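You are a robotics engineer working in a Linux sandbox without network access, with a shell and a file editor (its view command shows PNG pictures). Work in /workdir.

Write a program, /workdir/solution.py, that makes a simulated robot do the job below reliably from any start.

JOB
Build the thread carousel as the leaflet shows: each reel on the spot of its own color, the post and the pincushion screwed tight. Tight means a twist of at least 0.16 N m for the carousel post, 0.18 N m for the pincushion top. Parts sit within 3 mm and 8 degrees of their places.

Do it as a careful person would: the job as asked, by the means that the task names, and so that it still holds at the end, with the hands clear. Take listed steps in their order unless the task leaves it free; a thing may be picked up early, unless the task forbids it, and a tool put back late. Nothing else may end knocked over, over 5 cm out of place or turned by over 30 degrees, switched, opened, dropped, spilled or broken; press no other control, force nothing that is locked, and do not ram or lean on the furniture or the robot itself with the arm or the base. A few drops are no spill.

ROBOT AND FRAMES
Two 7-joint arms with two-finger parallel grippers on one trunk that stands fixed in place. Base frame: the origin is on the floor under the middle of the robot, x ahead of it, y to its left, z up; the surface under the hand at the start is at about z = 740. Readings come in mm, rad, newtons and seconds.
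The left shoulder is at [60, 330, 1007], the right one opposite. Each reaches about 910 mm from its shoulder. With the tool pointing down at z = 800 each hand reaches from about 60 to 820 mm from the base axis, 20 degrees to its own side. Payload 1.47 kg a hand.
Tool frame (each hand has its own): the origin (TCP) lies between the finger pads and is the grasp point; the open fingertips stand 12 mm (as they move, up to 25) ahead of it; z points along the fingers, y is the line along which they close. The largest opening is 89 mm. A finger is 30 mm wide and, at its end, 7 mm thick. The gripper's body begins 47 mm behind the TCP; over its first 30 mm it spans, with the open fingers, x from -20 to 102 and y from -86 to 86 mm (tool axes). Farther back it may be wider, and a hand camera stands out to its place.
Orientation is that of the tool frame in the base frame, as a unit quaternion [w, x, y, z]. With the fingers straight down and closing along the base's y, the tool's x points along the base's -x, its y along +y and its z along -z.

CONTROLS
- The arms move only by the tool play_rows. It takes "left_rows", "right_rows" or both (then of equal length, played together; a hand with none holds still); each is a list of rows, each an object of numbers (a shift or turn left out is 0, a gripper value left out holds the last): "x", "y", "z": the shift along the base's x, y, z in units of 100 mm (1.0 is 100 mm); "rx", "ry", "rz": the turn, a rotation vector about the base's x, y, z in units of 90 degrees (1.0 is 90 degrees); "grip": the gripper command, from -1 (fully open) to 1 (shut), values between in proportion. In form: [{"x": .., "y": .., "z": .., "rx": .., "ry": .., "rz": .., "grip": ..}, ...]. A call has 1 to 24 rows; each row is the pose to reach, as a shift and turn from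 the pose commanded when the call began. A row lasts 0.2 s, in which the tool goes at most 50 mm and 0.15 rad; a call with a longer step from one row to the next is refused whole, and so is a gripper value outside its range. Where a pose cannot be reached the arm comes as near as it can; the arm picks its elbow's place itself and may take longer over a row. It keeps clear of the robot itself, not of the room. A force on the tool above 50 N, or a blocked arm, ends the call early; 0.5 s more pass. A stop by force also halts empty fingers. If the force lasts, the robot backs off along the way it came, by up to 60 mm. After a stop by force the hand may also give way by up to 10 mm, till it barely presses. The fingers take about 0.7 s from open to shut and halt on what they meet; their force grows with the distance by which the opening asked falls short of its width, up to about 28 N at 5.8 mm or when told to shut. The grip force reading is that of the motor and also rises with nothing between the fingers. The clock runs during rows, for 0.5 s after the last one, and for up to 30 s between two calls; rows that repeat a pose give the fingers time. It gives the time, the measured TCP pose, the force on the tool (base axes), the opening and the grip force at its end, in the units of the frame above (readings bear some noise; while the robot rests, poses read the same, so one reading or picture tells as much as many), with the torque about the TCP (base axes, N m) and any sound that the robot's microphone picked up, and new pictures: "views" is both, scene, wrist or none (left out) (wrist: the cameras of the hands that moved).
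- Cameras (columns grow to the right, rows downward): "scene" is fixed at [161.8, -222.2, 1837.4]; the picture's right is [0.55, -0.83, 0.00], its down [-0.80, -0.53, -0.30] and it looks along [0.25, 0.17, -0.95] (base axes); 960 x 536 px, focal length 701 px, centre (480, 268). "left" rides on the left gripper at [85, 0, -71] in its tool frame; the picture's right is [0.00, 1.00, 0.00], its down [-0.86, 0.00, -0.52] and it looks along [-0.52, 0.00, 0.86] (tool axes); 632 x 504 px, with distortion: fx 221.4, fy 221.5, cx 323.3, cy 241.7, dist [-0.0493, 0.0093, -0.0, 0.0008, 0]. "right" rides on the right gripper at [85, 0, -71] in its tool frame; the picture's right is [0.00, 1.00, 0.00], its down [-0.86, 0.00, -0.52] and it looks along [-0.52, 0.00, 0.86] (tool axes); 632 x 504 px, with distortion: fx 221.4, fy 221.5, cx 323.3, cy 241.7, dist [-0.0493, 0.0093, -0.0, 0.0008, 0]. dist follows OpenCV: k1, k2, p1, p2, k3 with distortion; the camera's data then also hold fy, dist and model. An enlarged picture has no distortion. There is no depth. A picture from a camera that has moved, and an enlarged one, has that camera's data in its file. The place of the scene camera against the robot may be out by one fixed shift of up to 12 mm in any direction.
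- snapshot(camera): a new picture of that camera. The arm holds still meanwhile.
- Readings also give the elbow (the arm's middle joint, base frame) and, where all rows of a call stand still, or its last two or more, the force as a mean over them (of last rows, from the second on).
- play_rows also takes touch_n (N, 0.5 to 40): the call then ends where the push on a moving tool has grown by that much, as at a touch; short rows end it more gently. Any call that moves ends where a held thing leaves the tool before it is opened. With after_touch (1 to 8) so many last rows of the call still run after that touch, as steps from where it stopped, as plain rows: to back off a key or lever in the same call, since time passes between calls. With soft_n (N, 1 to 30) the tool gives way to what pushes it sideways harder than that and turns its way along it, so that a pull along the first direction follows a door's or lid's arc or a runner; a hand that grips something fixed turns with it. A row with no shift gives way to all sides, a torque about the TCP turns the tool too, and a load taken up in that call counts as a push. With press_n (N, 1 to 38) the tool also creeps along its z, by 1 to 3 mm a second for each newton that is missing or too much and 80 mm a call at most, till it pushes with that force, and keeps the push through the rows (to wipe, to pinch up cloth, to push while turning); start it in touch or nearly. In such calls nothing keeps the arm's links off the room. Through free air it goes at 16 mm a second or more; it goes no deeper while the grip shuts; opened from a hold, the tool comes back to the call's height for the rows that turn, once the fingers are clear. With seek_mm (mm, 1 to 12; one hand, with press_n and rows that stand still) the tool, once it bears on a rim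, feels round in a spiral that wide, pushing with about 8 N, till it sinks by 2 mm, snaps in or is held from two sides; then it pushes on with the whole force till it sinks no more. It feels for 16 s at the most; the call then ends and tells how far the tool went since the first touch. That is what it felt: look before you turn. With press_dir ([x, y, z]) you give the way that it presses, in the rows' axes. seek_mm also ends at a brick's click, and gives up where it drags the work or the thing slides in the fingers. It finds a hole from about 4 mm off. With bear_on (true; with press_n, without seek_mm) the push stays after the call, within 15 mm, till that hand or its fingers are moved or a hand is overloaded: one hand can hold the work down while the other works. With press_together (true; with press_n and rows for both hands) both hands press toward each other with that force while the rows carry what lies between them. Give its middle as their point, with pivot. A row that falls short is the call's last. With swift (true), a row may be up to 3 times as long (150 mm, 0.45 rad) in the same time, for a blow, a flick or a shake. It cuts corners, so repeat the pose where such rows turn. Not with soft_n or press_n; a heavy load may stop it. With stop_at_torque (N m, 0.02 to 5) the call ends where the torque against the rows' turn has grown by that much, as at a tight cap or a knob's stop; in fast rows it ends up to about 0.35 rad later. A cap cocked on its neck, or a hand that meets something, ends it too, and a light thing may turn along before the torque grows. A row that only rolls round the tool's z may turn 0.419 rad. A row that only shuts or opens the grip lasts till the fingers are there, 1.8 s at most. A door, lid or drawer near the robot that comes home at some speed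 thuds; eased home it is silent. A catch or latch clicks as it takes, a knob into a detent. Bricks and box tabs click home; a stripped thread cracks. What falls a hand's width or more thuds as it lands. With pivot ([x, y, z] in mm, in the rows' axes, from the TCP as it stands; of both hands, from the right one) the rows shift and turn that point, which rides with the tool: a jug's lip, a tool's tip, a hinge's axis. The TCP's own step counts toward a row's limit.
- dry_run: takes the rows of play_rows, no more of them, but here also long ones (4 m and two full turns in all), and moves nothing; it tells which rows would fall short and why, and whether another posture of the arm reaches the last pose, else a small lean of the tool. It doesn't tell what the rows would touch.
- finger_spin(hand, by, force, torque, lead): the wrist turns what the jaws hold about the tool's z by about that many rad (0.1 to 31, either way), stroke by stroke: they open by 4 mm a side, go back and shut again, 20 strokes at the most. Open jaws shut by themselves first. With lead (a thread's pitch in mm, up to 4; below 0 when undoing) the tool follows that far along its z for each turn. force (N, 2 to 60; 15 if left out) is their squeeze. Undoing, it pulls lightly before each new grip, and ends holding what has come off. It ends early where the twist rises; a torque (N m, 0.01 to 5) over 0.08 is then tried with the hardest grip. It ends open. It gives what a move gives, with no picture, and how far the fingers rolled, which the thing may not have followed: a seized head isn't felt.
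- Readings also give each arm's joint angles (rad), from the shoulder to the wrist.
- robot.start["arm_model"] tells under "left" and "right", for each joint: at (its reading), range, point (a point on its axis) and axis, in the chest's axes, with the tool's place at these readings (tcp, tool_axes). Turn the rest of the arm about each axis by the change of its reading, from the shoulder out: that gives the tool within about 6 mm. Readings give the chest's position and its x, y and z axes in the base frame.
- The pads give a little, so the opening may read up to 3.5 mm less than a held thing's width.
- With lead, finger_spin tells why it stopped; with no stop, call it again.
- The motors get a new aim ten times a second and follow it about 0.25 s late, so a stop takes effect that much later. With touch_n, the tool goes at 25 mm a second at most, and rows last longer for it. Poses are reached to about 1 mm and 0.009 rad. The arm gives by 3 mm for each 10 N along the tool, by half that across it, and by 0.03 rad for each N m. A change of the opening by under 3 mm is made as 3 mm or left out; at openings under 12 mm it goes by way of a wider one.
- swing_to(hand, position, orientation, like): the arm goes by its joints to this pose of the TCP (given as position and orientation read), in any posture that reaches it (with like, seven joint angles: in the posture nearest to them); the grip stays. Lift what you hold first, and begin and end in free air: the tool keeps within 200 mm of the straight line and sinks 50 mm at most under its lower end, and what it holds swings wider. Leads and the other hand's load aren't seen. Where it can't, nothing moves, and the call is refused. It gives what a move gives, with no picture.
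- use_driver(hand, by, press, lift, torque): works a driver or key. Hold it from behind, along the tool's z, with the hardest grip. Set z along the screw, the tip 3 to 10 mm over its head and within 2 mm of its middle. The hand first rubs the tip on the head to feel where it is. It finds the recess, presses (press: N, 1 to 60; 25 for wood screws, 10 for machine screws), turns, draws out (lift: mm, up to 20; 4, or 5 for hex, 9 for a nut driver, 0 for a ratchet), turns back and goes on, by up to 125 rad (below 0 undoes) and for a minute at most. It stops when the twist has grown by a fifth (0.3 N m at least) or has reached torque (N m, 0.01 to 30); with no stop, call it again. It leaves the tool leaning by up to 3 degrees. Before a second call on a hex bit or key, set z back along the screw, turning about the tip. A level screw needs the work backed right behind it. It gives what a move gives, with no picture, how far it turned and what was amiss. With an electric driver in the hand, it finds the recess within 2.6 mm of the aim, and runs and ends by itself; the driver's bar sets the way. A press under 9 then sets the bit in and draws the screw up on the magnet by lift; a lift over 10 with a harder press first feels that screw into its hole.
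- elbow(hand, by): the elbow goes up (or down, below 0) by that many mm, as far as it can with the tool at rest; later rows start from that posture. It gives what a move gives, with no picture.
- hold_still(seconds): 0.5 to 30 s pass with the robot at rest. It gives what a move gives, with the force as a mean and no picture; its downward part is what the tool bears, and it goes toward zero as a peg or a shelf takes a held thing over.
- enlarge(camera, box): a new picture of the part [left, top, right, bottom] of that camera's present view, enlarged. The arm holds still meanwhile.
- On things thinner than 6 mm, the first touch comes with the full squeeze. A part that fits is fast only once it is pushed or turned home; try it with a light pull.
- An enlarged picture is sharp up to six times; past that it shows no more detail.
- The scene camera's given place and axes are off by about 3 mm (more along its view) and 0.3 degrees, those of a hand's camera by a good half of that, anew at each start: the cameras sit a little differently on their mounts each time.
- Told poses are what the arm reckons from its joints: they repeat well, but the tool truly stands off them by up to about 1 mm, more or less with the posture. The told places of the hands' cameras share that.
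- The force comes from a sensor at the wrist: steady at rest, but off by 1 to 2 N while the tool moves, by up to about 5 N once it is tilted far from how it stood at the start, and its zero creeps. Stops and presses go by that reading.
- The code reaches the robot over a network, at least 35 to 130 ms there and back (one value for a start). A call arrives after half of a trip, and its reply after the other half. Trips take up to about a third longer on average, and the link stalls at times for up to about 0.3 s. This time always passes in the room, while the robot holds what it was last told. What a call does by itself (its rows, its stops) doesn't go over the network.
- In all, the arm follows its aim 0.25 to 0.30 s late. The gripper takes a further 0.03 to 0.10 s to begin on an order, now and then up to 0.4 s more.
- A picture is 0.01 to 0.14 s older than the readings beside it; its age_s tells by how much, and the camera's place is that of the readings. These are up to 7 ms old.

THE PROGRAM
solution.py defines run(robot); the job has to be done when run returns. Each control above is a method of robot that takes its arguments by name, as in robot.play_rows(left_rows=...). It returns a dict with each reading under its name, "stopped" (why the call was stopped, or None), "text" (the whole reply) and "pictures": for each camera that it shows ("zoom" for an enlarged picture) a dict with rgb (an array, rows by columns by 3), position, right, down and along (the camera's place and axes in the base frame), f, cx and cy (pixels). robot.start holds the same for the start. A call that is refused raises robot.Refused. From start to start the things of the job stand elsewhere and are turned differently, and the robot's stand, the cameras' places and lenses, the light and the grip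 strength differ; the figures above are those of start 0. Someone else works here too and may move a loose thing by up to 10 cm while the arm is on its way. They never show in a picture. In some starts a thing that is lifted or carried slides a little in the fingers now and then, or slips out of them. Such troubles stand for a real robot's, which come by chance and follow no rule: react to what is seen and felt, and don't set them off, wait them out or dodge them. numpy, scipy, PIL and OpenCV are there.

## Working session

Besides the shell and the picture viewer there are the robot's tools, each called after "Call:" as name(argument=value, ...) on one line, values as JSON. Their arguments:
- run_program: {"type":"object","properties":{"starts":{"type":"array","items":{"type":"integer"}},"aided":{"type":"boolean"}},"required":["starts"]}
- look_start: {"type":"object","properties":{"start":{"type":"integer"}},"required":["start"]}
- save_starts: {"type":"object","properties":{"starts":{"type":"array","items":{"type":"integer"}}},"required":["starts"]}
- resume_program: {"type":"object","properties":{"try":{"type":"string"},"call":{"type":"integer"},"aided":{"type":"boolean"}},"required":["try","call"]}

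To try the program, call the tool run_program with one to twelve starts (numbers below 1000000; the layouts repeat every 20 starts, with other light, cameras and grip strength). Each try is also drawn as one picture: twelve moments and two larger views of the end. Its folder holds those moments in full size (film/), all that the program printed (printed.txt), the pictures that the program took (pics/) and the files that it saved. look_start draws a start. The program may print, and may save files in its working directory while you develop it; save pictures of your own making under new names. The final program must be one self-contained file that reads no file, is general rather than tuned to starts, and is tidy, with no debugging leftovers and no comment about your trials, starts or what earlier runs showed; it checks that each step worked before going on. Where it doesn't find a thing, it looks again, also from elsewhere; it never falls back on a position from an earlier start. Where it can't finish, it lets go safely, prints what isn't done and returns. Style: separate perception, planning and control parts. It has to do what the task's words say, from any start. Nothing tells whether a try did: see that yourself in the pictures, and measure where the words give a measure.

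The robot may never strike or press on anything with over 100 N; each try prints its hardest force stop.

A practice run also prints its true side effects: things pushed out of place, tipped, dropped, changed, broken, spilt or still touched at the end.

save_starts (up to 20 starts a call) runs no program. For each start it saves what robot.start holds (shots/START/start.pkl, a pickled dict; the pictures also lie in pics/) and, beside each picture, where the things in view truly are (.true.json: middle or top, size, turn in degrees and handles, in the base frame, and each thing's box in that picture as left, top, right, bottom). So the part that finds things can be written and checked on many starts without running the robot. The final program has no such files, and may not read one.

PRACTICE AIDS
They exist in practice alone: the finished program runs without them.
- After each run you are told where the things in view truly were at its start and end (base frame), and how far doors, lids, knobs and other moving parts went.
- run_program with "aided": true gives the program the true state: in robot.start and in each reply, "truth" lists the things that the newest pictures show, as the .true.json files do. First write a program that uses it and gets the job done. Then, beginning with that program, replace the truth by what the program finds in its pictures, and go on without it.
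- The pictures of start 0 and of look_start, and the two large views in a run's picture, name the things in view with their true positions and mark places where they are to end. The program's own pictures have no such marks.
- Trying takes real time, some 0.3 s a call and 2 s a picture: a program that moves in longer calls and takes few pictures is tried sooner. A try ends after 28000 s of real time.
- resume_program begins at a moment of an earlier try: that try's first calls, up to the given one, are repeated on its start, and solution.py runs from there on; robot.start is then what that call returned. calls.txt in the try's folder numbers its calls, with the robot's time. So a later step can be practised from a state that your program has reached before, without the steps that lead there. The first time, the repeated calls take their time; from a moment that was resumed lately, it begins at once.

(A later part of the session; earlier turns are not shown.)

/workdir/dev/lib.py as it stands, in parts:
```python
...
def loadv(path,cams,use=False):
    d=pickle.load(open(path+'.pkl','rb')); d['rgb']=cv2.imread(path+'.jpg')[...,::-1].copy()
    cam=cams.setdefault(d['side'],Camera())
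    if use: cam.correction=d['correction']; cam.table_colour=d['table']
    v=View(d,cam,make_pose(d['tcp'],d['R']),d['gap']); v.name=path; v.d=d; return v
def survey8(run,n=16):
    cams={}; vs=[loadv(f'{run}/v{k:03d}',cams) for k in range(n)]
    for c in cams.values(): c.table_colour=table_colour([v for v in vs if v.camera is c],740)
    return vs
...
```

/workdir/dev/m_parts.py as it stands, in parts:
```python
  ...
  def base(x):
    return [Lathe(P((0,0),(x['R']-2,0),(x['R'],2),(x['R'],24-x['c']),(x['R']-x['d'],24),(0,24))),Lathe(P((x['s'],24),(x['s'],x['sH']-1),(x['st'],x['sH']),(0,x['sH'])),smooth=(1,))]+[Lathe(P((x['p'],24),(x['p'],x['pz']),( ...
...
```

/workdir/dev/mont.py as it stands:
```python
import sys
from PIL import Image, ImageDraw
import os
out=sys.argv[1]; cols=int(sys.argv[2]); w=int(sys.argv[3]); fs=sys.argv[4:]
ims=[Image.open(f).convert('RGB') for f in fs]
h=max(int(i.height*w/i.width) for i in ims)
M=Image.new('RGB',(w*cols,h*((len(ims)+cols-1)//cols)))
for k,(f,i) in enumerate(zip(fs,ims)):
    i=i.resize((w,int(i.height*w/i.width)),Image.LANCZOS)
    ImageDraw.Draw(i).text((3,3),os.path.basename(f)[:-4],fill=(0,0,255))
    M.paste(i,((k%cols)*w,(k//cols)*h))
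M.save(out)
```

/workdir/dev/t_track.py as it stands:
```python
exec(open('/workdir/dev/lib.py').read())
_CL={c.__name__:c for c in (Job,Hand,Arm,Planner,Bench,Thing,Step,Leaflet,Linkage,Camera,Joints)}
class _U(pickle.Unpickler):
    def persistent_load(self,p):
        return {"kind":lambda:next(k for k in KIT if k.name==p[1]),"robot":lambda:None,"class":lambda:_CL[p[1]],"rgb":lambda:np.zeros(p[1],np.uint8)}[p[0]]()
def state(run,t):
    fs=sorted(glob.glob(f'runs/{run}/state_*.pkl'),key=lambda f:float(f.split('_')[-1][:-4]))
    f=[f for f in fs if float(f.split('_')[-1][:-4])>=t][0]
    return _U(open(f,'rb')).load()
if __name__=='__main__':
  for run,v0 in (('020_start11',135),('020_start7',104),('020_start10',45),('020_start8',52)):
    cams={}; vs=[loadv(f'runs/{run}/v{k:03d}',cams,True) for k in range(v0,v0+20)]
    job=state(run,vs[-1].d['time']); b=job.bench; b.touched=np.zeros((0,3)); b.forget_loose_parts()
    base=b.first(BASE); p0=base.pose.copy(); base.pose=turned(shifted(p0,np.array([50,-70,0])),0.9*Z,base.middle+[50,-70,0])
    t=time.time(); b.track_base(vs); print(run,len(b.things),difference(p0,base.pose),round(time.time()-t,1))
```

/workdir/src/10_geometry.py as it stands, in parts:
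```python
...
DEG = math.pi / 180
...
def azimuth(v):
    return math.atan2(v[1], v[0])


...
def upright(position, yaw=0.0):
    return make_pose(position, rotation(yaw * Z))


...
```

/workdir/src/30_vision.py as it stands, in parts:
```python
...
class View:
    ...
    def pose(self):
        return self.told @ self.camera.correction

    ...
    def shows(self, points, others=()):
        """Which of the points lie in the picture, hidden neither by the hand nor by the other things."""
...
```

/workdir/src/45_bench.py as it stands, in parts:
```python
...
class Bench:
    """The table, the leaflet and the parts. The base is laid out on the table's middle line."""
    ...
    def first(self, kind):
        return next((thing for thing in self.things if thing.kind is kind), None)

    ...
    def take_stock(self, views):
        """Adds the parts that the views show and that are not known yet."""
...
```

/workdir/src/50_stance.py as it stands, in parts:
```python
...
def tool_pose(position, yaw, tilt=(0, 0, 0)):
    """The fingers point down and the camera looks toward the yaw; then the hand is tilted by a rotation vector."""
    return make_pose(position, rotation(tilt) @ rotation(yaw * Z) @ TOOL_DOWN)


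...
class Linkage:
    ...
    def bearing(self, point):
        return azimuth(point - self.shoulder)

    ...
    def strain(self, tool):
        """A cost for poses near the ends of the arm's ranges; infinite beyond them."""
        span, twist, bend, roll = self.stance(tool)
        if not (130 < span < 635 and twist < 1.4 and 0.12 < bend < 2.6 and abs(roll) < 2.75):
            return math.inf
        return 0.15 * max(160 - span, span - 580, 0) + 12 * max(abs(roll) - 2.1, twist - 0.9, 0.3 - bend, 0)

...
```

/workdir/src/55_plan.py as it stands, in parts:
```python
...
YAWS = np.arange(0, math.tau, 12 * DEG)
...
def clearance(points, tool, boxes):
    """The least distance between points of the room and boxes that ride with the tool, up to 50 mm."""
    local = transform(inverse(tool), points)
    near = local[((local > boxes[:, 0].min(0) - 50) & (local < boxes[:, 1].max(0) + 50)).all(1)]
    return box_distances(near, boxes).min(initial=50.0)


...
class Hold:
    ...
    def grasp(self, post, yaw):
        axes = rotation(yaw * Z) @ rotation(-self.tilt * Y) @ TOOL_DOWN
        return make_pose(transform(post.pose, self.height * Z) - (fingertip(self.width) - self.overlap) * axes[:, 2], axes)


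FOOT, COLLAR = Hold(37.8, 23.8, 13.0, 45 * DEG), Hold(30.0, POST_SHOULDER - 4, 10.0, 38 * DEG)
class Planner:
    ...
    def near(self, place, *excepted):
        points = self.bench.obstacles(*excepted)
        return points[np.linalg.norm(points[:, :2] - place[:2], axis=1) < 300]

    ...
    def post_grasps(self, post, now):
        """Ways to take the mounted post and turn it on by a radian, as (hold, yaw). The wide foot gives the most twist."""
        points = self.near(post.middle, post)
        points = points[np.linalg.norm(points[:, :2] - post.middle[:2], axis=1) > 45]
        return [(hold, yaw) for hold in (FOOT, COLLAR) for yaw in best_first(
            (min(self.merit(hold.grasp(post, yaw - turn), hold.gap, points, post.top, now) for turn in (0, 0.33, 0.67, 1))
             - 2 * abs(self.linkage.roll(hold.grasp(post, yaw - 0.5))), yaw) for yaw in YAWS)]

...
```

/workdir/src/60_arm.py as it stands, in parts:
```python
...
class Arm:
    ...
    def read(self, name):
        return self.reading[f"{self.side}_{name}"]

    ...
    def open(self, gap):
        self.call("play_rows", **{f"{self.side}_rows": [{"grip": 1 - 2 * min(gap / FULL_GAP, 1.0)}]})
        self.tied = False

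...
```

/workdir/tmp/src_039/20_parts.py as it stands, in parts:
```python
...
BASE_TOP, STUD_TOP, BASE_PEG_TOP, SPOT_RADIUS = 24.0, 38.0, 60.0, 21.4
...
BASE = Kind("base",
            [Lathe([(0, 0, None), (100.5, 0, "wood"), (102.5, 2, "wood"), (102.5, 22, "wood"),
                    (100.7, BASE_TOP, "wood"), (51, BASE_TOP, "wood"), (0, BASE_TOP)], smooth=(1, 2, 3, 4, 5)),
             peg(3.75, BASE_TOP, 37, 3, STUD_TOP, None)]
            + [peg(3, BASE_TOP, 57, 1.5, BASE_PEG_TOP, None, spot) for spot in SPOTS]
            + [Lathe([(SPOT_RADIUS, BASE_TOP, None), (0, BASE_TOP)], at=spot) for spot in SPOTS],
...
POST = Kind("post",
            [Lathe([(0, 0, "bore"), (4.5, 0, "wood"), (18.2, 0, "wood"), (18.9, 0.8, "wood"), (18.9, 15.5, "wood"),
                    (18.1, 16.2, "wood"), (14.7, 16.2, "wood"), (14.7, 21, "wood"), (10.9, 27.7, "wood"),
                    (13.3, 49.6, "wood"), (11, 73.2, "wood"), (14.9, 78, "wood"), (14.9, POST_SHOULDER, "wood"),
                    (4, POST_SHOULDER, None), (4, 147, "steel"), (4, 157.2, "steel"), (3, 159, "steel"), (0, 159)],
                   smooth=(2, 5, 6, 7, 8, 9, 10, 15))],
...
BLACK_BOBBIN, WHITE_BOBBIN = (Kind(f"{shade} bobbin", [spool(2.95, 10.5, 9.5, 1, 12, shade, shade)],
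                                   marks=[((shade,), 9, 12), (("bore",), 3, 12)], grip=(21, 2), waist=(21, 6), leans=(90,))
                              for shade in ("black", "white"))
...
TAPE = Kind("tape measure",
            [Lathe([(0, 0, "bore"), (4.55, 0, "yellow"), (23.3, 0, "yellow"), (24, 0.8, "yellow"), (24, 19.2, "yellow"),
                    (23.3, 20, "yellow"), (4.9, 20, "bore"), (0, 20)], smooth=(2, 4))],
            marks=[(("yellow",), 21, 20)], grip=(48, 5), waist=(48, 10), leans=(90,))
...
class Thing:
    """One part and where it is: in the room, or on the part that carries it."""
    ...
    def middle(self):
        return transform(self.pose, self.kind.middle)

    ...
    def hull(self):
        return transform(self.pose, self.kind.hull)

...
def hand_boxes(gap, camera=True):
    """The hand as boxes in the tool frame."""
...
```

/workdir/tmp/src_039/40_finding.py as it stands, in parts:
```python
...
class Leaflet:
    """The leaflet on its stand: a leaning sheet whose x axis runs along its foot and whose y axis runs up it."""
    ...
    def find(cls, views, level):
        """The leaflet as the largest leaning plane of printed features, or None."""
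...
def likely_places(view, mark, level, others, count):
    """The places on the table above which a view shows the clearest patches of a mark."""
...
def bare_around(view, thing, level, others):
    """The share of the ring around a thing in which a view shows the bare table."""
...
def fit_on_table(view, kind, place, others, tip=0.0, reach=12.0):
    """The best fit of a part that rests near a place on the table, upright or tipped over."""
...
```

```bash
cd /workdir && for s in 18 16; do sed 's/  */ /g' runs/041_start$s/printed.txt | awk '/^STEP/{p=1} p' | grep -v stroke | cut -c1-200 | head -70; done
```

```text
STEP 0 post t=84.9
 elbow left 102.0 [0.382, -0.696, -0.485, 2.611, -0.342, 1.065, -0.278] [378.5, 380.8, 965.8]
 -> 13.0 [-0.101, -0.616, -0.065, 2.623, -0.017, 1.012, -0.553] [378.2, 380.7, 965.8]
 elbow left 88.0 [0.037, -0.583, -0.482, 2.412, -0.265, 1.271, -1.866] [339.9, 500.0, 999.7]
 -> 62.0 [-0.127, -0.545, -0.351, 2.416, -0.183, 1.25, -1.941] [339.9, 499.9, 999.8]
 shift lying post right 0 0 50.6 [ 415.8 -238.35 759.91] 1.6301375213627038
 settle post v028 [ 531.92 -263.08 759.93] [ 0.95 -1.11 0.02] 0.3 0.61 0.66
 grip 26.4 [-0.2, 0.0, 0.3] [-0.62, 0.346, 0.656, 2.339, -0.396, 0.562, -0.569]
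 held v029 [-0.07 0.62 -0.1 ] 0.65 0.53
 loose [-0.02 0.62 -0.24] [-0. -0.08 -0.11] 0.66
 held v030 [-0.11 -0.74 0.09] 0.63 0.54
 loose [-0.18 -0.73 0.06] [ 0. -0.25 0.14] 0.67
 down [ 0.1 -0.53 0. ] stopped in row 5 (right hand): the force on the tool changed
 elbow right 99.0 [-0.819, -0.466, 0.805, 2.56, 0.408, 0.96, -2.417] [406.9, -324.4, 899.6]
 -> 36.0 [-0.349, -0.346, 0.356, 2.573, 0.152, 0.902, -2.21] [407.0, -324.6, 899.5]
 shift lying post right 30 1 50.6 [ 540. -285. 740.] 0.0
 settle post v031 [ 416.22 -237.07 759.97] [0.43 1.29 0.06] -0.1 0.83 0.66
 grip 26.4 [-0.1, -0.8, -0.5] [-0.499, 0.492, 0.52, 2.087, 0.08, 1.042, 0.597]
 held v032 [ 0.87 0.24 -0.59] 0.72 0.48
 held v033 [ 0.08 -0.34 0.41] 0.76 0.68
 down [0.64 0.23 0.45] stopped in row 5 (right hand): the force on the tool changed
 pick post right 72 0 36
 settle post v034 [ 540.13 -284.46 739.98] [ 0.13 0.54 -0.02] -0.0 0.70 0.77
 grip 7.6 [-0.2, 0.0, 0.5] [-0.272, 0.155, 0.377, 2.122, -0.072, 0.876, 2.03]
 held v035 [ 0.29 0.05 -0.01] 0.66 0.74
 loose [-0.76 -0.03 0.87] [-0.07 0.51 0.01] 0.57
 settle base v036 [474.74 149.92 739.96] [-0.5 -0.41 -0.04] 0.0 0.91 0.51
 held v037 [-0.14 0.22 0.03] 0.64 0.60
 loose [ 0.01 0.21 -0.2 ] [ 0.06 -0.2 0. ] 0.65
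 above [-0.99 -0.25 16.91]
 in [-0.35 -0. 5.01] [0.1, -0.2, 0.3] 7.6 True
 elbow right 73.0 [0.374, 0.82, 0.843, 1.112, -0.579, 1.436, 0.859] [492.0, 155.2, 952.3]
 -> 5.0 [0.81, 0.67, 0.052, 1.138, -0.03, 1.337, 0.604] [492.2, 155.2, 952.7]
 settle post v038 [474.64 149.43 763.96] [-0.1 -0.48 0. ] 0.0 0.70 0.52
 spy spun 5.5 9 base yaw -0.0
 hold Hold(width=30.0, height=81.0, overlap=10.0, tilt=0.6632251157578453) 132.0
 settle base v040 [474.32 149.54 740.02] [-0.42 -0.38 0.02] -0.0 0.90 0.45
 settle post v041 [474.49 149.62 764.02] [0.17 0.09 0. ] 0.0 0.79 0.39
 grip 29.6 [0.0, -0.6, -0.7] 22.1 [0.559, 0.73, 0.105, 1.421, 0.651, 1.159, 1.157]
 twists 0.5 0.27 idle 0.0 [-0.6, -1.3, 7.1] [476.8, 141.6, 853.5]
 twists 0.1 0.22 idle 0.0 [-0.4, -1.1, 6.6] [476.2, 141.7, 852.7]
 twists 0.1 0.22 idle 0.0 [0.0, -0.6, 7.1] [475.3, 142.1, 851.8]
 twists 0.1 0.3 idle 0.0 [1.6, 1.1, 5.8] [474.3, 142.0, 850.8]
 twists 0.1 0.25 idle 0.0 [1.0, 0.9, 7.7] [473.6, 142.0, 850.2]
 twists 0.1 0.14 idle 0.0 [0.7, 1.6, 6.7] [472.8, 142.4, 849.6]
 base (array([0.11, 0.17, 0.35]), array([ 0., 0., -0.])) 0.61
 settle post v043 [474.86 149.52 764.37] [ 0.25 -0.27 -0. ] 0.0 0.72 0.57
 spy tight 0.30 -9.3 8 base yaw -0.1
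 hold Hold(width=30.0, height=81.0, overlap=10.0, tilt=0.6632251157578453) 132.0
 settle base v045 [474.07 149.35 740.12] [-0.36 -0.35 0.12] 0.0 0.90 0.45
 settle post v046 [474.42 149.4 764.12] [0.35 0.04 0. ] 0.0 0.76 0.43
 grip 29.6 [-0.1, -0.2, -0.5] 22.2 [0.525, 0.724, 0.154, 1.435, 0.623, 1.136, 1.173]
 twists 0.5 0.32 idle -0.02 [0.0, -1.0, 5.5] [476.5, 141.8, 852.1]
 twists 0.1 0.26 idle -0.02 [-2.8, -1.4, 8.1] [475.7, 141.8, 851.0]
 twists 0.1 0.19 idle -0.02 [-1.7, 0.0, 5.8] [475.0, 141.4, 850.3]
 twists 0.1 0.28 idle -0.02 [-0.8, -1.1, 7.2] [474.3, 141.7, 849.6]
 twists 0.1 0.29 idle -0.02 [1.1, 1.0, 6.0] [473.4, 141.8, 849.1]
 twists 0.1 0.17 idle -0.02 [0.8, 1.2, 6.3] [472.7, 142.4, 848.1]
 base (array([ 0.11, 0.15, -0.03]), array([ 0., -0., -0.])) 0.62
 settle post v048 [474.71 148.93 764.09] [ 0.18 -0.61 -0. ] 0.0 0.73 0.54
 spy again 0.32 -9.0 8 base yaw -0.1
 settle post v050 [474.73 148.93 764.09] [ 0.02 0. -0. ] 0.0 0.73 0.53
STEP 1 blue reel t=319.8
 elbow right 102.0 [0.307, -0.73, -0.429, 2.508, -0.29, 1.332, -1.525] [339.8, -400.3, 999.5]
 -> 81.0 [0.199, -0.702, -0.347, 2.512, -0.23, 1.312, -1.587] [340.2, -399.8, 999.6]
NOT done: blue reel, teal reel, green reel, yellow reel, orange reel, red reel, pink reel, purple reel, upper tier, black bobbin, black bobbin, white bobbin, white bobbin, thimble, thimble, ribbon rol
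 
STEP 0 post t=91.5
 elbow left 96.0 [0.358, -0.757, -0.414, 2.655, -0.319, 1.1, -0.333] [361.2, 364.2, 967.0]
 -> 77.0 [0.265, -0.735, -0.337, 2.658, -0.255, 1.082, -0.391] [360.8, 364.4, 967.2]
 elbow left 105.0 [0.297, -0.75, -0.452, 2.608, -0.319, 1.157, -0.71] [355.2, 398.0, 975.6]
 -> 83.0 [0.188, -0.719, -0.365, 2.613, -0.248, 1.136, -0.775] [355.2, 397.9, 975.3]
 elbow left 105.0 [0.225, -0.712, -0.471, 2.548, -0.318, 1.206, -1.082] [350.3, 431.6, 983.7]
 -> 7.0 [-0.312, -0.627, -0.03, 2.56, -0.002, 1.154, -1.375] [350.3, 431.7, 983.6]
 shift lying post right 22 1 50.6 [345. -60. 740.] 0.0
 settle post v030 [ 354.7 -116.13 759.97] [-0.38 -2.15 0.06] -0.0 0.66 0.86
 grip 26.5 [0.1, 0.1, 0.4] [0.358, 0.023, 0.518, 2.714, -0.927, 0.487, -0.976]
 held v031 [ 0.4 -0.07 -0.34] 0.83 0.65
 elbow right 87.0 [0.702, 0.698, 0.66, 1.894, -1.011, 1.95, 2.855] [338.5, -48.4, 852.2]
 -> 38.0 [0.991, 0.6, 0.311, 1.913, -0.887, 1.799, 2.763] [338.5, -48.4, 852.5]
 held v032 [ 0.06 -0.05 0.02] 0.79 0.48
 down [ 0.09 0.13 -0.08] stopped in row 6 (right hand): the force on the tool changed
 pick post right 108 0 36
 settle post v033 [345.79 -60.13 740.05] [ 0.79 -0.13 0.05] 0.0 0.81 0.70
 grip 7.6 [-0.4, 0.1, 0.3] [0.691, -0.134, 0.068, 2.449, 0.009, 0.829, 2.011]
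 held v034 [-0.22 -0.27 -0.01] 0.72 0.73
 ! stop 141.7 stopped in row 3 (right hand): the held thing left the tool; the commanded pose is now the measured one
TROUBLE: the right hand was stopped: stopped in row 3 (right hand): the held thing left the tool; the commanded pose is now the measured one.
 elbow right 103.0 [0.759, -0.733, -0.45, 2.571, -0.311, 1.264, 0.021] [341.7, -270.4, 977.2]
 -> 19.0 [0.316, -0.653, -0.089, 2.58, -0.058, 1.213, -0.223] [342.2, -270.1, 977.5]
 elbow right 103.0 [0.398, -0.754, -0.417, 2.538, -0.288, 1.323, -1.145] [340.2, -367.8, 995.0]
 -> 78.0 [0.279, -0.723, -0.326, 2.541, -0.22, 1.304, -1.211] [340.2, -367.7, 994.8]
 elbow right 105.0 [0.316, -0.737, -0.438, 2.508, -0.293, 1.332, -1.513] [340.0, -399.8, 1000.0]
 -> 82.0 [0.202, -0.707, -0.353, 2.513, -0.23, 1.312, -1.578] [340.0, -399.7, 999.9]
 elbow right 82.0 [0.202, -0.707, -0.353, 2.513, -0.23, 1.312, -1.578] [340.0, -399.7, 999.9]
 -> 50.0 [0.03, -0.675, -0.218, 2.517, -0.138, 1.292, -1.672] [340.0, -399.8, 1000.0]
 base (array([-0.13, -0.17, -0.25]), array([0., 0., 0.])) 0.7
stock [] v035
[('post', [312.0, -110.0, 755.0], 93, 0.36)]
STEP 0 post t=174.3
 shift lying post right 0 0 50.6 [ 306.7 -183.93 759.91] 1.6301375213627038
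 ! 208.3 {'stops so far': '1, the hardest at 51 N'}
 ! stop 208.3 stopped in row 7 (right hand): the force on the tool passed its limit at 51 N (the readings are from after the stop); the commanded pose is now the measured one
TROUBLE: the right hand was stopped: stopped in row 7 (right hand): the force on the tool passed its limit at 51 N (the readings are from after the stop); the commanded pose is now the measured one.
 ! 209.4 {'stops so far': '1, the hardest at 51 N'}
 ! 211.8 {'stops so far': '1, the hardest at 51 N'}
 elbow right 95.0 [0.274, -0.721, -0.405, 2.506, -0.272, 1.325, -1.543] [340.7, -400.2, 1000.8]
 ! 212.8 {'stops so far': '1, the hardest at 51 N'}
 -> 76.0 [0.173, -0.696, -0.326, 2.51, -0.218, 1.307, -1.599] [340.8, -400.0, 1000.7]
 ! 214.5 {'stops so far': '1, the hardest at 51 N'}
 ! 216.2 {'stops so far': '1, the hardest at 51 N'}
 ! 218.0 {'stops so far': '1, the hardest at 51 N'}
 ! 220.4 {'stops so far': '1, the hardest at 51 N'}
 ! 222.0 {'stops so far': '1, the hardest at 51 N'}
 ! 226.4 {'stops so far': '1, the hardest at 51 N'}
 elbow left 75.0 [-0.035, -0.564, -0.421, 2.416, -0.23, 1.257, -1.895] [340.8, 499.7, 999.7]
 ! 227.6 {'stops so far': '1, the hardest at 51 N'}
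 -> 36.0 [-0.293, -0.522, -0.209, 2.419, -0.108, 1.236, -2.009] [340.6, 499.3, 1000.4]
 elbow right 76.0 [0.173, -0.696, -0.326, 2.51, -0.218, 1.307, -1.599] [340.8, -400.0, 1000.7]
 ! 228.6 {'stops so far': '1, the hardest at 51 N'}
 -> 41.0 [-0.01, -0.667, -0.185, 2.515, -0.12, 1.288, -1.696] [340.8, -400.1, 1000.7]
 ! 230.1 {'stops so far': '1, the hardest at 51 N'}
 ! 231.1 {'stops so far': '1, the hardest at 51 N'}
 ! 232.8 {'stops so far': '1, the hardest at 51 N'}
 ! 234.6 {'stops so far': '1, the hardest at 51 N'}
 ! 236.2 {'stops so far': '1, the hardest at 51 N'}
 ! 237.9 {'stops so far': '1, the hardest at 51 N'}
 base (array([0.17, 0.31, 0.23]), array([0., 0., 0.])) 0.71
stock [] v055
[('post', [349.0, -61.0, 820.0], 0, 0.6)]
STEP 0 post t=237.9
 pick post right 276 0 36
 ! 269.1 {'stops so far': '1, the hardest at 51 N'}
 ! 270.8 {'stops so far': '1, the hardest at 51 N'}
 settle post v075 [348.03 -61.54 740.02] [-0.81 -0.28 0.02] 0.0 0.81 0.76
 ! 274.3 {'stops so far': '1, the hardest at 51 N'}
 ! 275.5 {'stops so far': '1, the hardest at 51 N'}
```

```bash
cd /workdir && python - <<'E'
import glob,re,collections,ast
Q=collections.defaultdict(list)
for f in sorted(glob.glob('runs/0[2-4]*/printed.txt')):
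    L=open(f).read().split('\n')
    for i,l in enumerate(L):
        if l.startswith('stock') and L[i+1].startswith('[('):
            try: items=ast.literal_eval(L[i+1])
            except Exception as e: continue
            for it in items:
                if len(it)==4:
                    n=it[0] if 'reel' not in it[0] else 'reel'
                    Q[(n,it[2]>25)].append((it[3],f.split('/')[1],l[-4:],[int(x) for x in it[1]]))
for k,v in sorted(Q.items()):
    v.sort(); print(k,len(v),'median',v[len(v)//2][0]); 
    for x in v[:6]:
        if x[0]<0.56: print('     ',x)
E
```

```text
('base', False) 26 median 0.65
('black bobbin', False) 53 median 0.72
      (0.41, '035_start15', 'v000', [343, 247, 746])
('pincushion', False) 26 median 0.65
      (0.51, '020_start7', 'v000', [500, 264, 764])
('pincushion', True) 3 median 0.37
      (0.36, '035_start15', 'v207', [309, 231, 764])
      (0.37, '035_start15', 'v228', [311, 63, 764])
      (0.38, '035_start15', 'v268', [462, -55, 764])
('post', False) 1 median 0.6
('post', True) 27 median 0.61
      (0.36, '041_start16', 'v035', [312, -110, 755])
      (0.44, '035_start14', 'v000', [728, -498, 754])
      (0.5, '020_start11', 'v000', [498, -521, 755])
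      (0.5, '037_start14', 'v000', [728, -498, 754])
      (0.51, '035_start19', 'v000', [471, -471, 755])
      (0.55, '038_start19', 'v000', [472, -472, 755])
('reel', False) 213 median 0.74
('reel', True) 2 median 0.93
('ribbon roll', False) 26 median 0.76
('tape measure', False) 26 median 0.7
('tape measure', True) 1 median 0.35
      (0.35, '035_start15', 'v000', [418, 436, 764])
('thimble', False) 52 median 0.72
('upper tier', False) 26 median 0.72
('white bobbin', False) 52 median 0.71
      (0.35, '020_start7', 'v000', [721, 334, 746])
('white bobbin', True) 6 median 0.49
      (0.42, '020_start10', 'v093', [473, 434, 750])
      (0.47, '020_start10', 'v000', [475, 341, 750])
      (0.47, '020_start10', 'v045', [465, 87, 751])
      (0.49, '020_start10', 'v069', [474, 466, 750])
      (0.49, '035_start15', 'v000', [474, -462, 750])
      (0.54, '020_start10', 'v114', [326, 151, 750])
```

```bash
cd /workdir && cat > tmp/t_foot.py <<'E'
exec(open('/workdir/dev/t_track.py').read().split("if __name__")[0])
for run in sorted(glob.glob('runs/035_start*'))+sorted(glob.glob('runs/020_start*'))+sorted(glob.glob('runs/019_start*')):
    try: job=state(run[5:],0)
    except Exception as e: print(run,'x',str(e)[:50]); continue
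    b=job.bench; b.touched=np.zeros((0,3)); base=b.first(BASE); b.middle_line=base.middle[1]; post=b.first(POST)
    if post is None: continue
    post.carrier=base; post.local=upright(BASE_TOP*Z)
    out=[]
    for h in job.hands:
        g=h.planner.post_grasps(post,tool_pose(post.middle+100*Z,h.linkage.bearing(post.middle)+math.pi))
        pts=h.planner.near(post.middle,post); pts=pts[np.linalg.norm(pts[:,:2]-post.middle[:2],axis=1)>45]
        ok=''.join('#' if h.linkage.strain(FOOT.grasp(post,y))==math.inf else '.' if clearance(pts,FOOT.grasp(post,y),hand_boxes(FOOT.gap))>1.5 else 'o' for y in YAWS)
        out.append((h.arm.side,sum(x[0] is FOOT for x in g),sum(x[0] is COLLAR for x in g),ok))
    print(run,base.middle[:2].round(),out)
E
python tmp/t_foot.py
```

```text
runs/035_start12 [424.  50.] [('left', 9, 22, '##o.............o......#######'), ('right', 4, 14, '#########.......o#####........')]
runs/035_start13 [475.  50.] [('left', 3, 19, '##..................ooo#######'), ('right', 2, 10, '########.......########.......')]
runs/035_start14 [525. -50.] [('left', 0, 7, '#......###########.....#######'), ('right', 4, 11, '#######........######........#')]
runs/035_start15 [425. 100.] [('left', 10, 21, '##...ooo...............#######'), ('right', 2, 10, '#########.......########......')]
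runs/035_start16 [425. 100.] [('left', 14, 21, '##...................oo#######'), ('right', 2, 10, '#########......#########......')]
runs/035_start17 [525.   1.] [('left', 1, 10, '##......#########...ooo#######'), ('right', 2, 10, '########......#########......#')]
runs/035_start18 [475. 150.] [('left', 14, 21, '###...................oo######'), ('right', 0, 6, '.#######.....#############....')]
runs/035_start19 [524.  -0.] [('left', 1, 11, '##......#########....oo#######'), ('right', 2, 10, '########......#########......#')]
runs/020_start1 [425.   0.] [('left', 7, 23, '##....................########'), ('right', 7, 23, '#########....................#')]
runs/020_start10 [425. -50.] [('left', 4, 14, '#........#####........########'), ('right', 11, 22, '########................oo...#')]
runs/020_start11 [475. -50.] [('left', 1, 11, '#.......########.....oo#######'), ('right', 4, 17, '########.............oo......#')]
runs/020_start2 [475. 149.] [('left', 8, 21, '###.........ooo.........######'), ('right', 0, 6, '.#######....o#############.ooo')]
runs/020_start6 [425.  50.] [('left', 13, 22, '##..................ooo#######'), ('right', 4, 13, '#########........#####o.......')]
runs/020_start7 [474.  50.] [('left', 6, 20, '##.....................#######'), ('right', 1, 10, '########.......########..oo...')]
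runs/020_start8 [426. -50.] [('left', 3, 14, '#........#####.......o########'), ('right', 9, 22, '########.............oo......#')]
runs/020_start9 [425.  50.] [('left', 16, 22, '##.....................#######'), ('right', 2, 13, '#########........#####...oo...')]
runs/019_start0 [425. -50.] [('left', 4, 14, '#........#####........########'), ('right', 9, 22, '########..............oo.....#')]
runs/019_start2 x list index out of range
runs/019_start3 [ 425. -100.] [('left', 1, 10, '#....oo########.......########'), ('right', 16, 21, '########.....................#')]
runs/019_start4 [424.  50.] [('left', 9, 22, '##......oo.............#######'), ('right', 3, 13, '#########o.......#####........')]
runs/019_start5 [425. -50.] [('left', 2, 14, '#........#####..oo....########'), ('right', 9, 22, '########........oo...........#')]
runs/019_start6 [425.  50.] [('left', 13, 22, '##..................ooo#######'), ('right', 4, 13, '#########........#####o.......')]
```

```bash
cd /workdir && sed 's/  */ /g' runs/035_start15/printed.txt | grep -A1 "^stock" | cut -c1-1500 | head -12; python dev/mont.py tmp/m.png 4 480 runs/035_start15/v00[0-9].jpg runs/035_start15/v01[0-9].jpg
```

```text
stock ['post', 'reel'] v000
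[('base', [426.0, 103.0, 769.0], 0, 0.62), ('upper tier', [499.0, -132.0, 751.0], 0, 0.73), ('pincushion', [282.0, 311.0, 764.0], 0, 0.63), ('tape measure', [418.0, 436.0, 764.0], 90, 0.35), ('ribbon roll', [499.0, -374.0, 751.0], 0, 0.81), ('teal reel', [457.0, 303.0, 763.0], 0, 0.97), ('pink reel', [670.0, 470.0, 763.0], 0, 0.79), ('orange reel', [298.0, 420.0, 763.0], 0, 0.73), ('purple reel', [377.0, -53.0, 762.0], 0, 0.73), ('red reel', [484.0, 380.0, 763.0], 0, 0.7), ('blue reel', [336.0, 537.0, 763.0], 0, 0.69), ('green reel', [499.0, 483.0, 763.0], 0, 0.66), ('thimble', [243.0, 63.0, 751.0], 0, 0.64), ('thimble', [300.0, -88.0, 751.0], 0, 0.61), ('black bobbin', [246.0, -174.0, 746.0], 0, 0.77), ('black bobbin', [343.0, 247.0, 746.0], 0, 0.41), ('white bobbin', [284.0, -333.0, 746.0], 0, 0.67), ('white bobbin', [474.0, -462.0, 750.0], 90, 0.49)]
--
stock ['post', 'reel'] v020
[]
--
stock ['reel'] v040
[('post', [615.0, -165.0, 755.0], 94, 0.63)]
--
stock [] v074
[('tape measure', [593.0, -258.0, 750.0], 0, 0.69), ('yellow reel', [421.0, 438.0, 763.0], 0, 0.74), ('black bobbin', [683.0, -243.0, 746.0], 0, 0.64), ('white bobbin', [341.0, 244.0, 746.0], 0, 0.59)]
--
```

View /workdir/tmp/m.png

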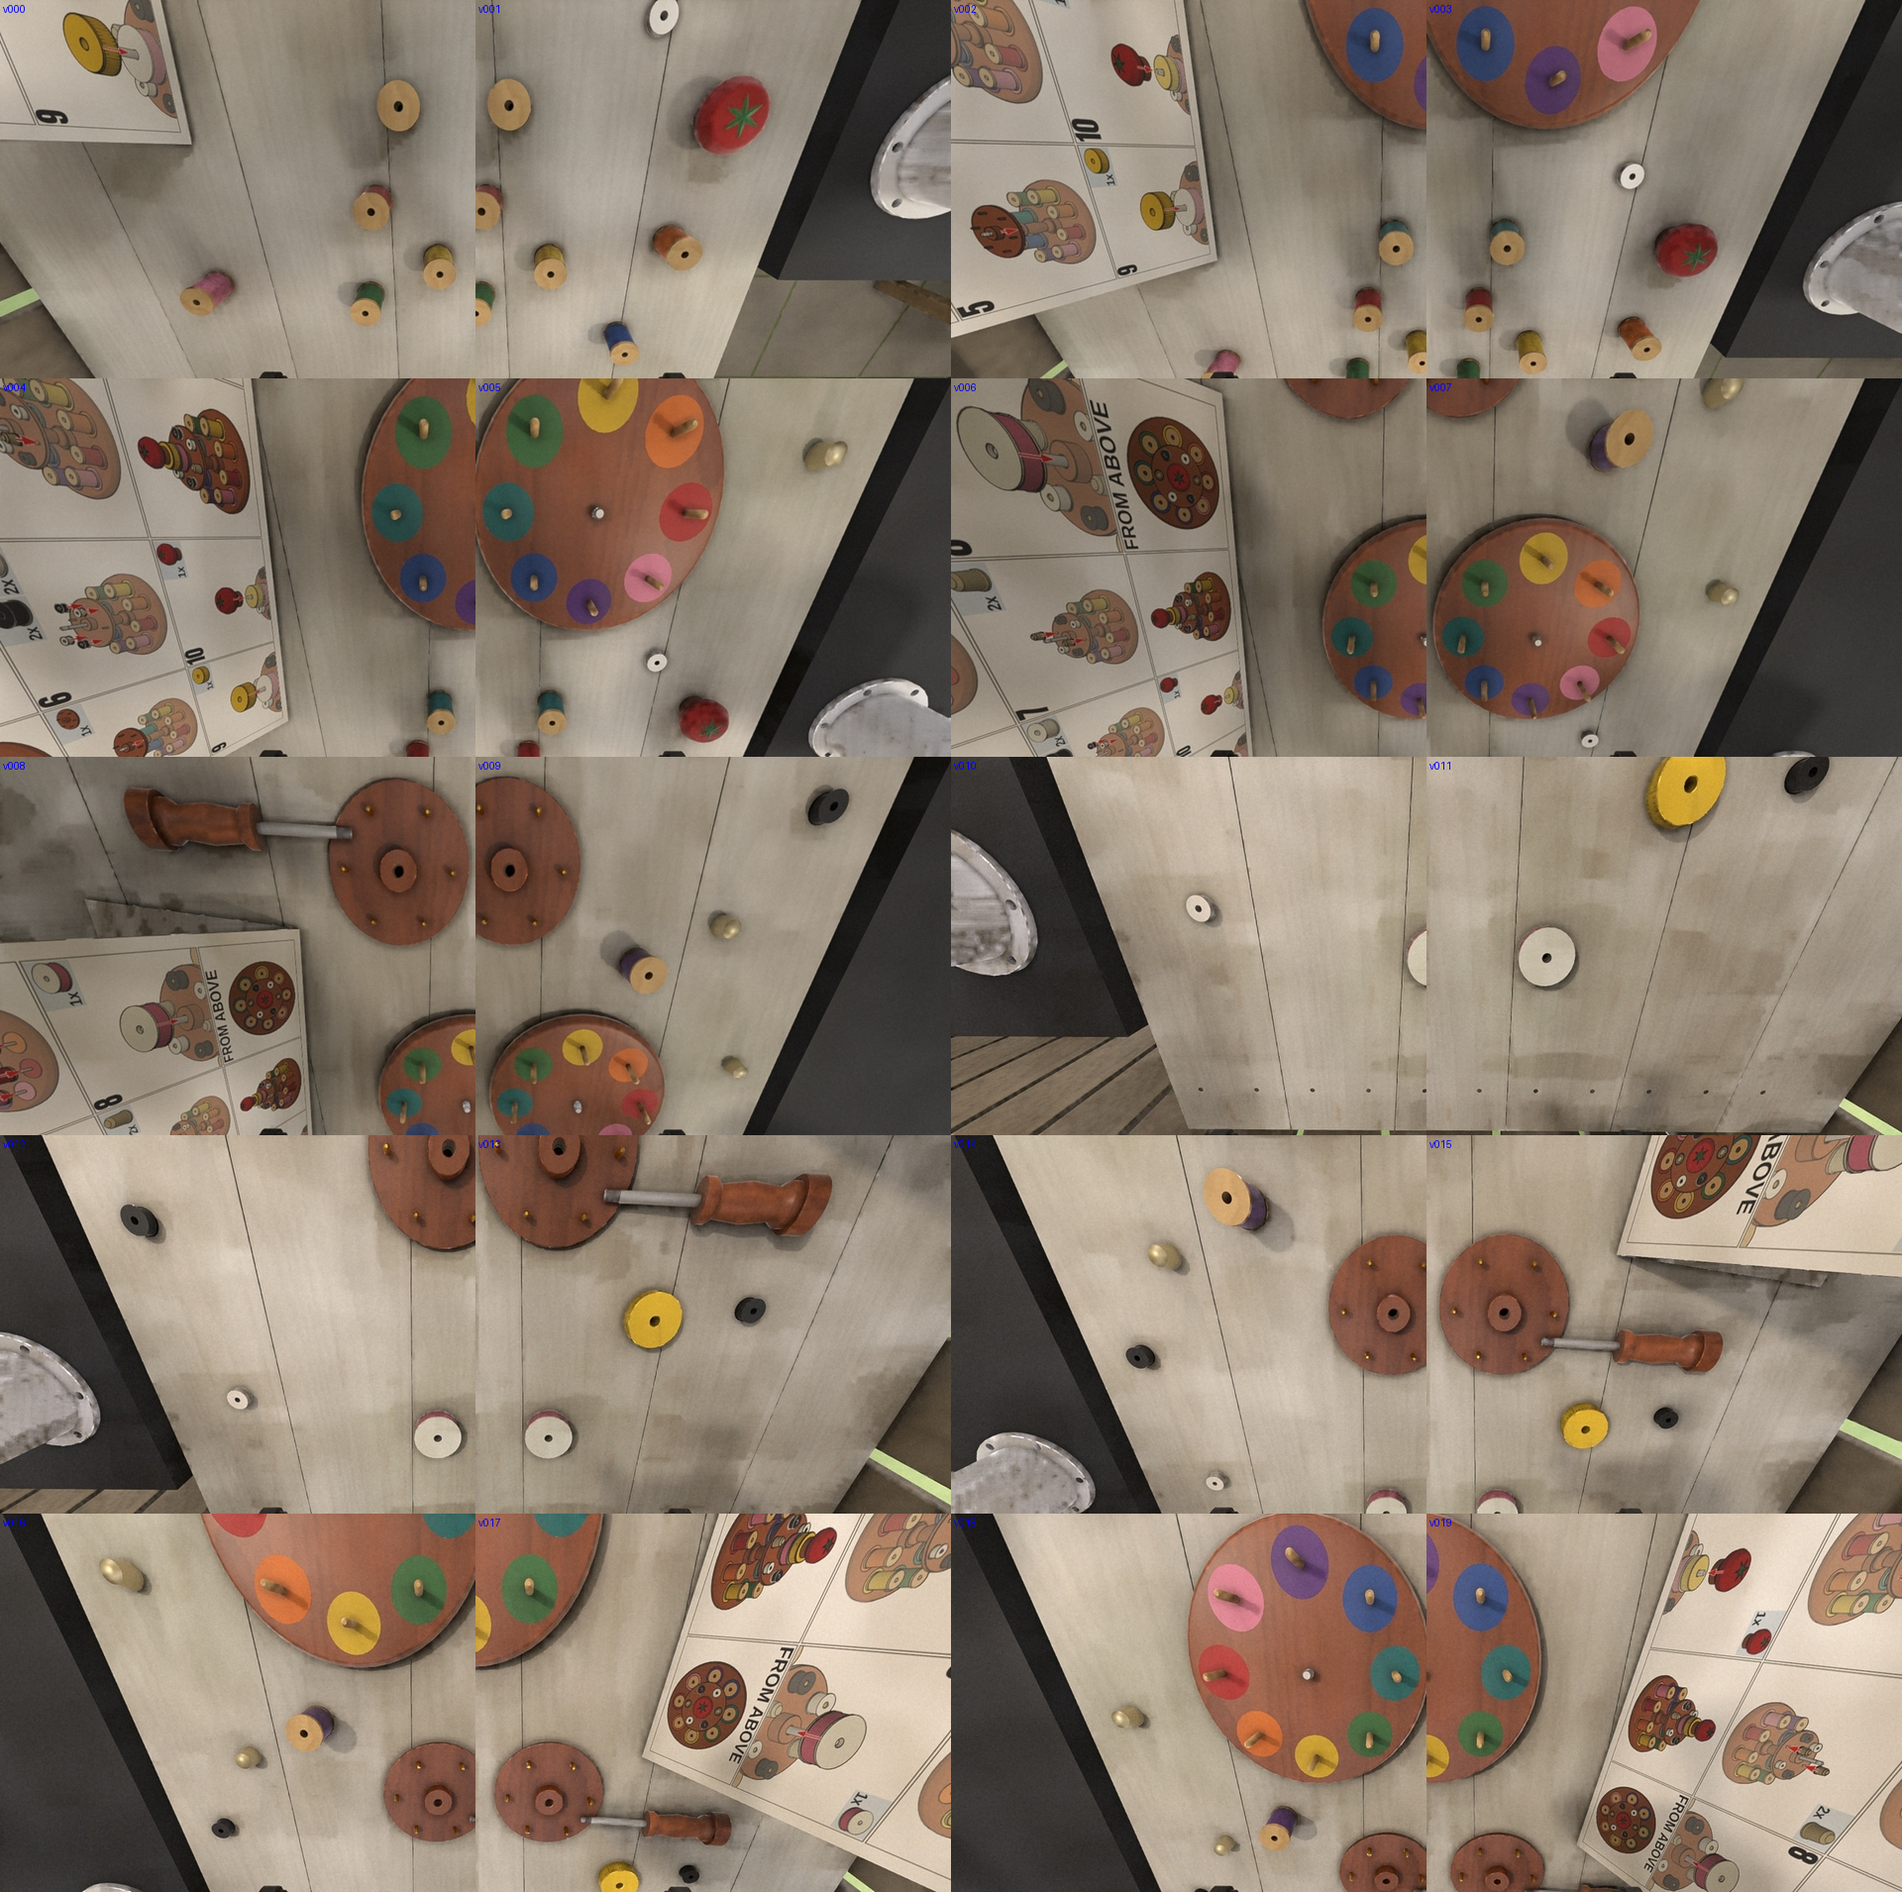

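```bash
cd /workdir && cat > tmp/t_leaf.py <<'E'
exec(open('/workdir/dev/lib.py').read())
import re
for run in sorted(glob.glob('runs/035_start*'))+['runs/041_start16','runs/041_start18']:
    txt=open(run+'/printed.txt').read()
    for m in re.finditer(r'^stock .* v(\d+)$',txt,re.M):
        cams={}; v0=int(m[1])
        vs=[loadv(f'{run}/v{k:03d}',cams,v0>0) for k in range(v0,v0+20)]
        L=Leaflet.find(vs,740.)
        if L is None: print(run,v0,None); continue
        print(run,v0,L.pose[:3,3].round(),round(azimuth(L.pose[:3,0])/DEG),round(math.asin(L.pose[2,2])/DEG),'half',L.box[0,1,0].round())
E
python tmp/t_leaf.py
```

```text
runs/035_start12 0 [661. 126. 740.] -88 31 half 205.0
runs/035_start12 57 [661. 130. 740.] -89 30 half 210.0
runs/035_start13 0 [720.  43. 740.] -90 30 half 214.0
runs/035_start13 61 [722.  50. 740.] -91 31 half 206.0
runs/035_start14 0 [760.  26. 740.] -86 29 half 196.0
runs/035_start15 0 [618. 124. 740.] -97 30 half 208.0
runs/035_start15 20 [613.  67. 740.] -97 29 half 239.0
runs/035_start15 40 [618. 123. 740.] -97 30 half 208.0
runs/035_start15 74 [617. 126. 740.] -97 31 half 205.0
runs/035_start15 207 [618. 124. 740.] -97 30 half 205.0
runs/035_start15 228 [617. 124. 740.] -97 30 half 206.0
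runs/035_start15 248 [617. 119. 740.] -97 30 half 202.0
runs/035_start15 268 [616. 113. 740.] -97 30 half 191.0
runs/035_start15 289 [617. 126. 740.] -97 30 half 205.0
runs/035_start15 309 [615. 112. 740.] -97 30 half 190.0
runs/035_start15 329 [616. 120. 740.] -97 30 half 205.0
runs/035_start16 0 [635. 109. 740.] -93 30 half 206.0
runs/035_start17 0 [767. -16. 740.] -90 31 half 199.0
runs/035_start17 69 [768. -13. 740.] -90 31 half 207.0
runs/035_start17 96 [769. -19. 740.] -91 30 half 205.0
runs/035_start18 0 [667. 168. 740.] -88 30 half 208.0
runs/035_start18 47 [669. 160. 740.] -87 30 half 216.0
runs/035_start19 0 [727. -25. 740.] -91 30 half 199.0
runs/041_start16 0 [635. 113. 740.] -93 30 half 202.0
runs/041_start16 35 [633.  97. 740.] -93 30 half 195.0
runs/041_start16 55 [634. 113. 740.] -93 30 half 204.0
runs/041_start18 0 [667. 163. 740.] -88 30 half 213.0
```

```bash
cd /workdir && cat > tmp/t_s15.py <<'E'
exec(open('/workdir/dev/lib.py').read())
vs=survey8('runs/035_start15',20)
b=Bench(); b.take_stock(vs)
print([(str(t),t.middle.round().tolist(),round(t.quality,2)) for t in b.things])
print(b.leaflet.pose, b.leaflet.box)
for kind,p,tip in ((TAPE,[593,-258,740],0),(BLACK_BOBBIN,[683,-243,746],0),(POST,[640,-165,740],POST.leans[0])):
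  for k in (8,13,15,17):
    v=vs[k]; others=[b.leaflet]+b.things[:2]
    pl=[q.round() for mark in kind.marks for q in likely_places(v,mark,740.,others,3)]
    f=fit_on_table(v,kind,np.array([p[0],p[1],740.]),others,tip,12 if not tip else 34); t=Thing(kind,f.pose)
    print(kind.name,k,pl,t.middle.round(),round(f.edges,2),round(f.colours,2),v.shows(t.hull(),others).mean().round(2),round(bare_around(v,t,740.,others),2))
E
python tmp/t_s15.py
```

```text
[('base', [426.0, 103.0, 769.0], np.float32(0.61)), ('upper tier', [499.0, -132.0, 751.0], np.float32(0.7)), ('post', [616.0, -165.0, 756.0], np.float32(0.61)), ('pincushion', [282.0, 311.0, 764.0], np.float32(0.63)), ('tape measure', [592.0, -252.0, 750.0], np.float32(0.72)), ('ribbon roll', [499.0, -374.0, 751.0], np.float32(0.81)), ('teal reel', [457.0, 303.0, 763.0], np.float32(0.96)), ('pink reel', [670.0, 470.0, 763.0], np.float32(0.72)), ('yellow reel', [422.0, 440.0, 763.0], np.float32(0.71)), ('purple reel', [377.0, -53.0, 763.0], np.float32(0.71)), ('orange reel', [298.0, 420.0, 763.0], np.float32(0.67)), ('green reel', [499.0, 483.0, 763.0], np.float32(0.65)), ('blue reel', [336.0, 537.0, 763.0], np.float32(0.65)), ('red reel', [484.0, 380.0, 763.0], np.float32(0.64)), ('thimble', [299.0, -90.0, 751.0], np.float32(0.8)), ('thimble', [243.0, 63.0, 751.0], np.float32(0.62)), ('black bobbin', [246.0, -174.0, 746.0], np.float32(0.77)), ('black bobbin', [684.0, -244.0, 746.0], np.float32(0.67)), ('white bobbin', [284.0, -333.0, 746.0], np.float32(0.68)), ('white bobbin', [342.0, 247.0, 746.0], np.float32(0.63))]
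[[ -0.13   0.5   -0.86 617.79]
 [ -0.99  -0.06   0.11 124.05]
 [  0.     0.86   0.5  740.  ]
 [  0.     0.     0.     1.  ]] [[[-208.04    0.     -6.  ]
  [ 208.04  320.     -2.  ]]]
tape measure 8 [] [ 593. -258.  750.] 0.0 0.0 0.0 0.0
tape measure 13 [array([ 587., -249.,  740.])] [ 592. -252.  750.] 0.72 0.93 1.0 0.86
tape measure 15 [array([ 587., -249.,  740.])] [ 591. -252.  751.] 0.9 0.91 1.0 0.94
tape measure 17 [array([ 587., -242.,  740.])] [ 591. -252.  750.] 0.83 0.87 0.77 0.96
black bobbin 8 [array([459.,  -3., 740.]), array([471.,   0., 740.]), array([612., -93., 740.]), array([597., -90., 740.]), array([591., -76., 740.]), array([590., -80., 740.])] [ 683. -243.  746.] 0.0 0.0 0.0 0.0
black bobbin 13 [array([ 675., -243.,  740.]), array([ 666., -183.,  740.]), array([ 528., -369.,  740.]), array([ 499., -378.,  740.]), array([ 593., -253.,  740.]), array([ 594., -280.,  740.])] [ 683. -244.  746.] 0.74 0.93 1.0 1.0
black bobbin 15 [array([ 675., -240.,  740.]), array([ 741., -108.,  740.]), array([ 663., -102.,  740.]), array([ 593., -258.,  740.]), array([ 594., -254.,  740.]), array([603., -93., 740.])] [ 683. -244.  746.] 0.73 0.94 1.0 1.0
black bobbin 17 [array([ 681., -243.,  740.]), array([ 669., -153.,  740.]), array([ 639., -150.,  740.]), array([ 593., -260.,  740.]), array([ 564., -170.,  740.]), array([607.,  47., 740.])] [ 682. -245.  746.] 0.76 0.94 0.92 1.0
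post 8 [array([ 618., -162.,  740.]), array([ 693., -162.,  740.])] [ 615. -162.  755.] 0.67 0.6 1.0 1.0
post 13 [array([ 618., -165.,  740.]), array([ 688., -171.,  740.])] [ 616. -165.  756.] 0.78 0.63 1.0 0.75
post 15 [array([ 613., -162.,  740.]), array([ 672., -167.,  740.])] [ 615. -165.  755.] 0.69 0.7 1.0 0.81
post 17 [array([ 688., -170.,  740.]), array([ 618., -164.,  740.])] [ 615. -165.  755.] 0.8 0.81 1.0 0.83
```

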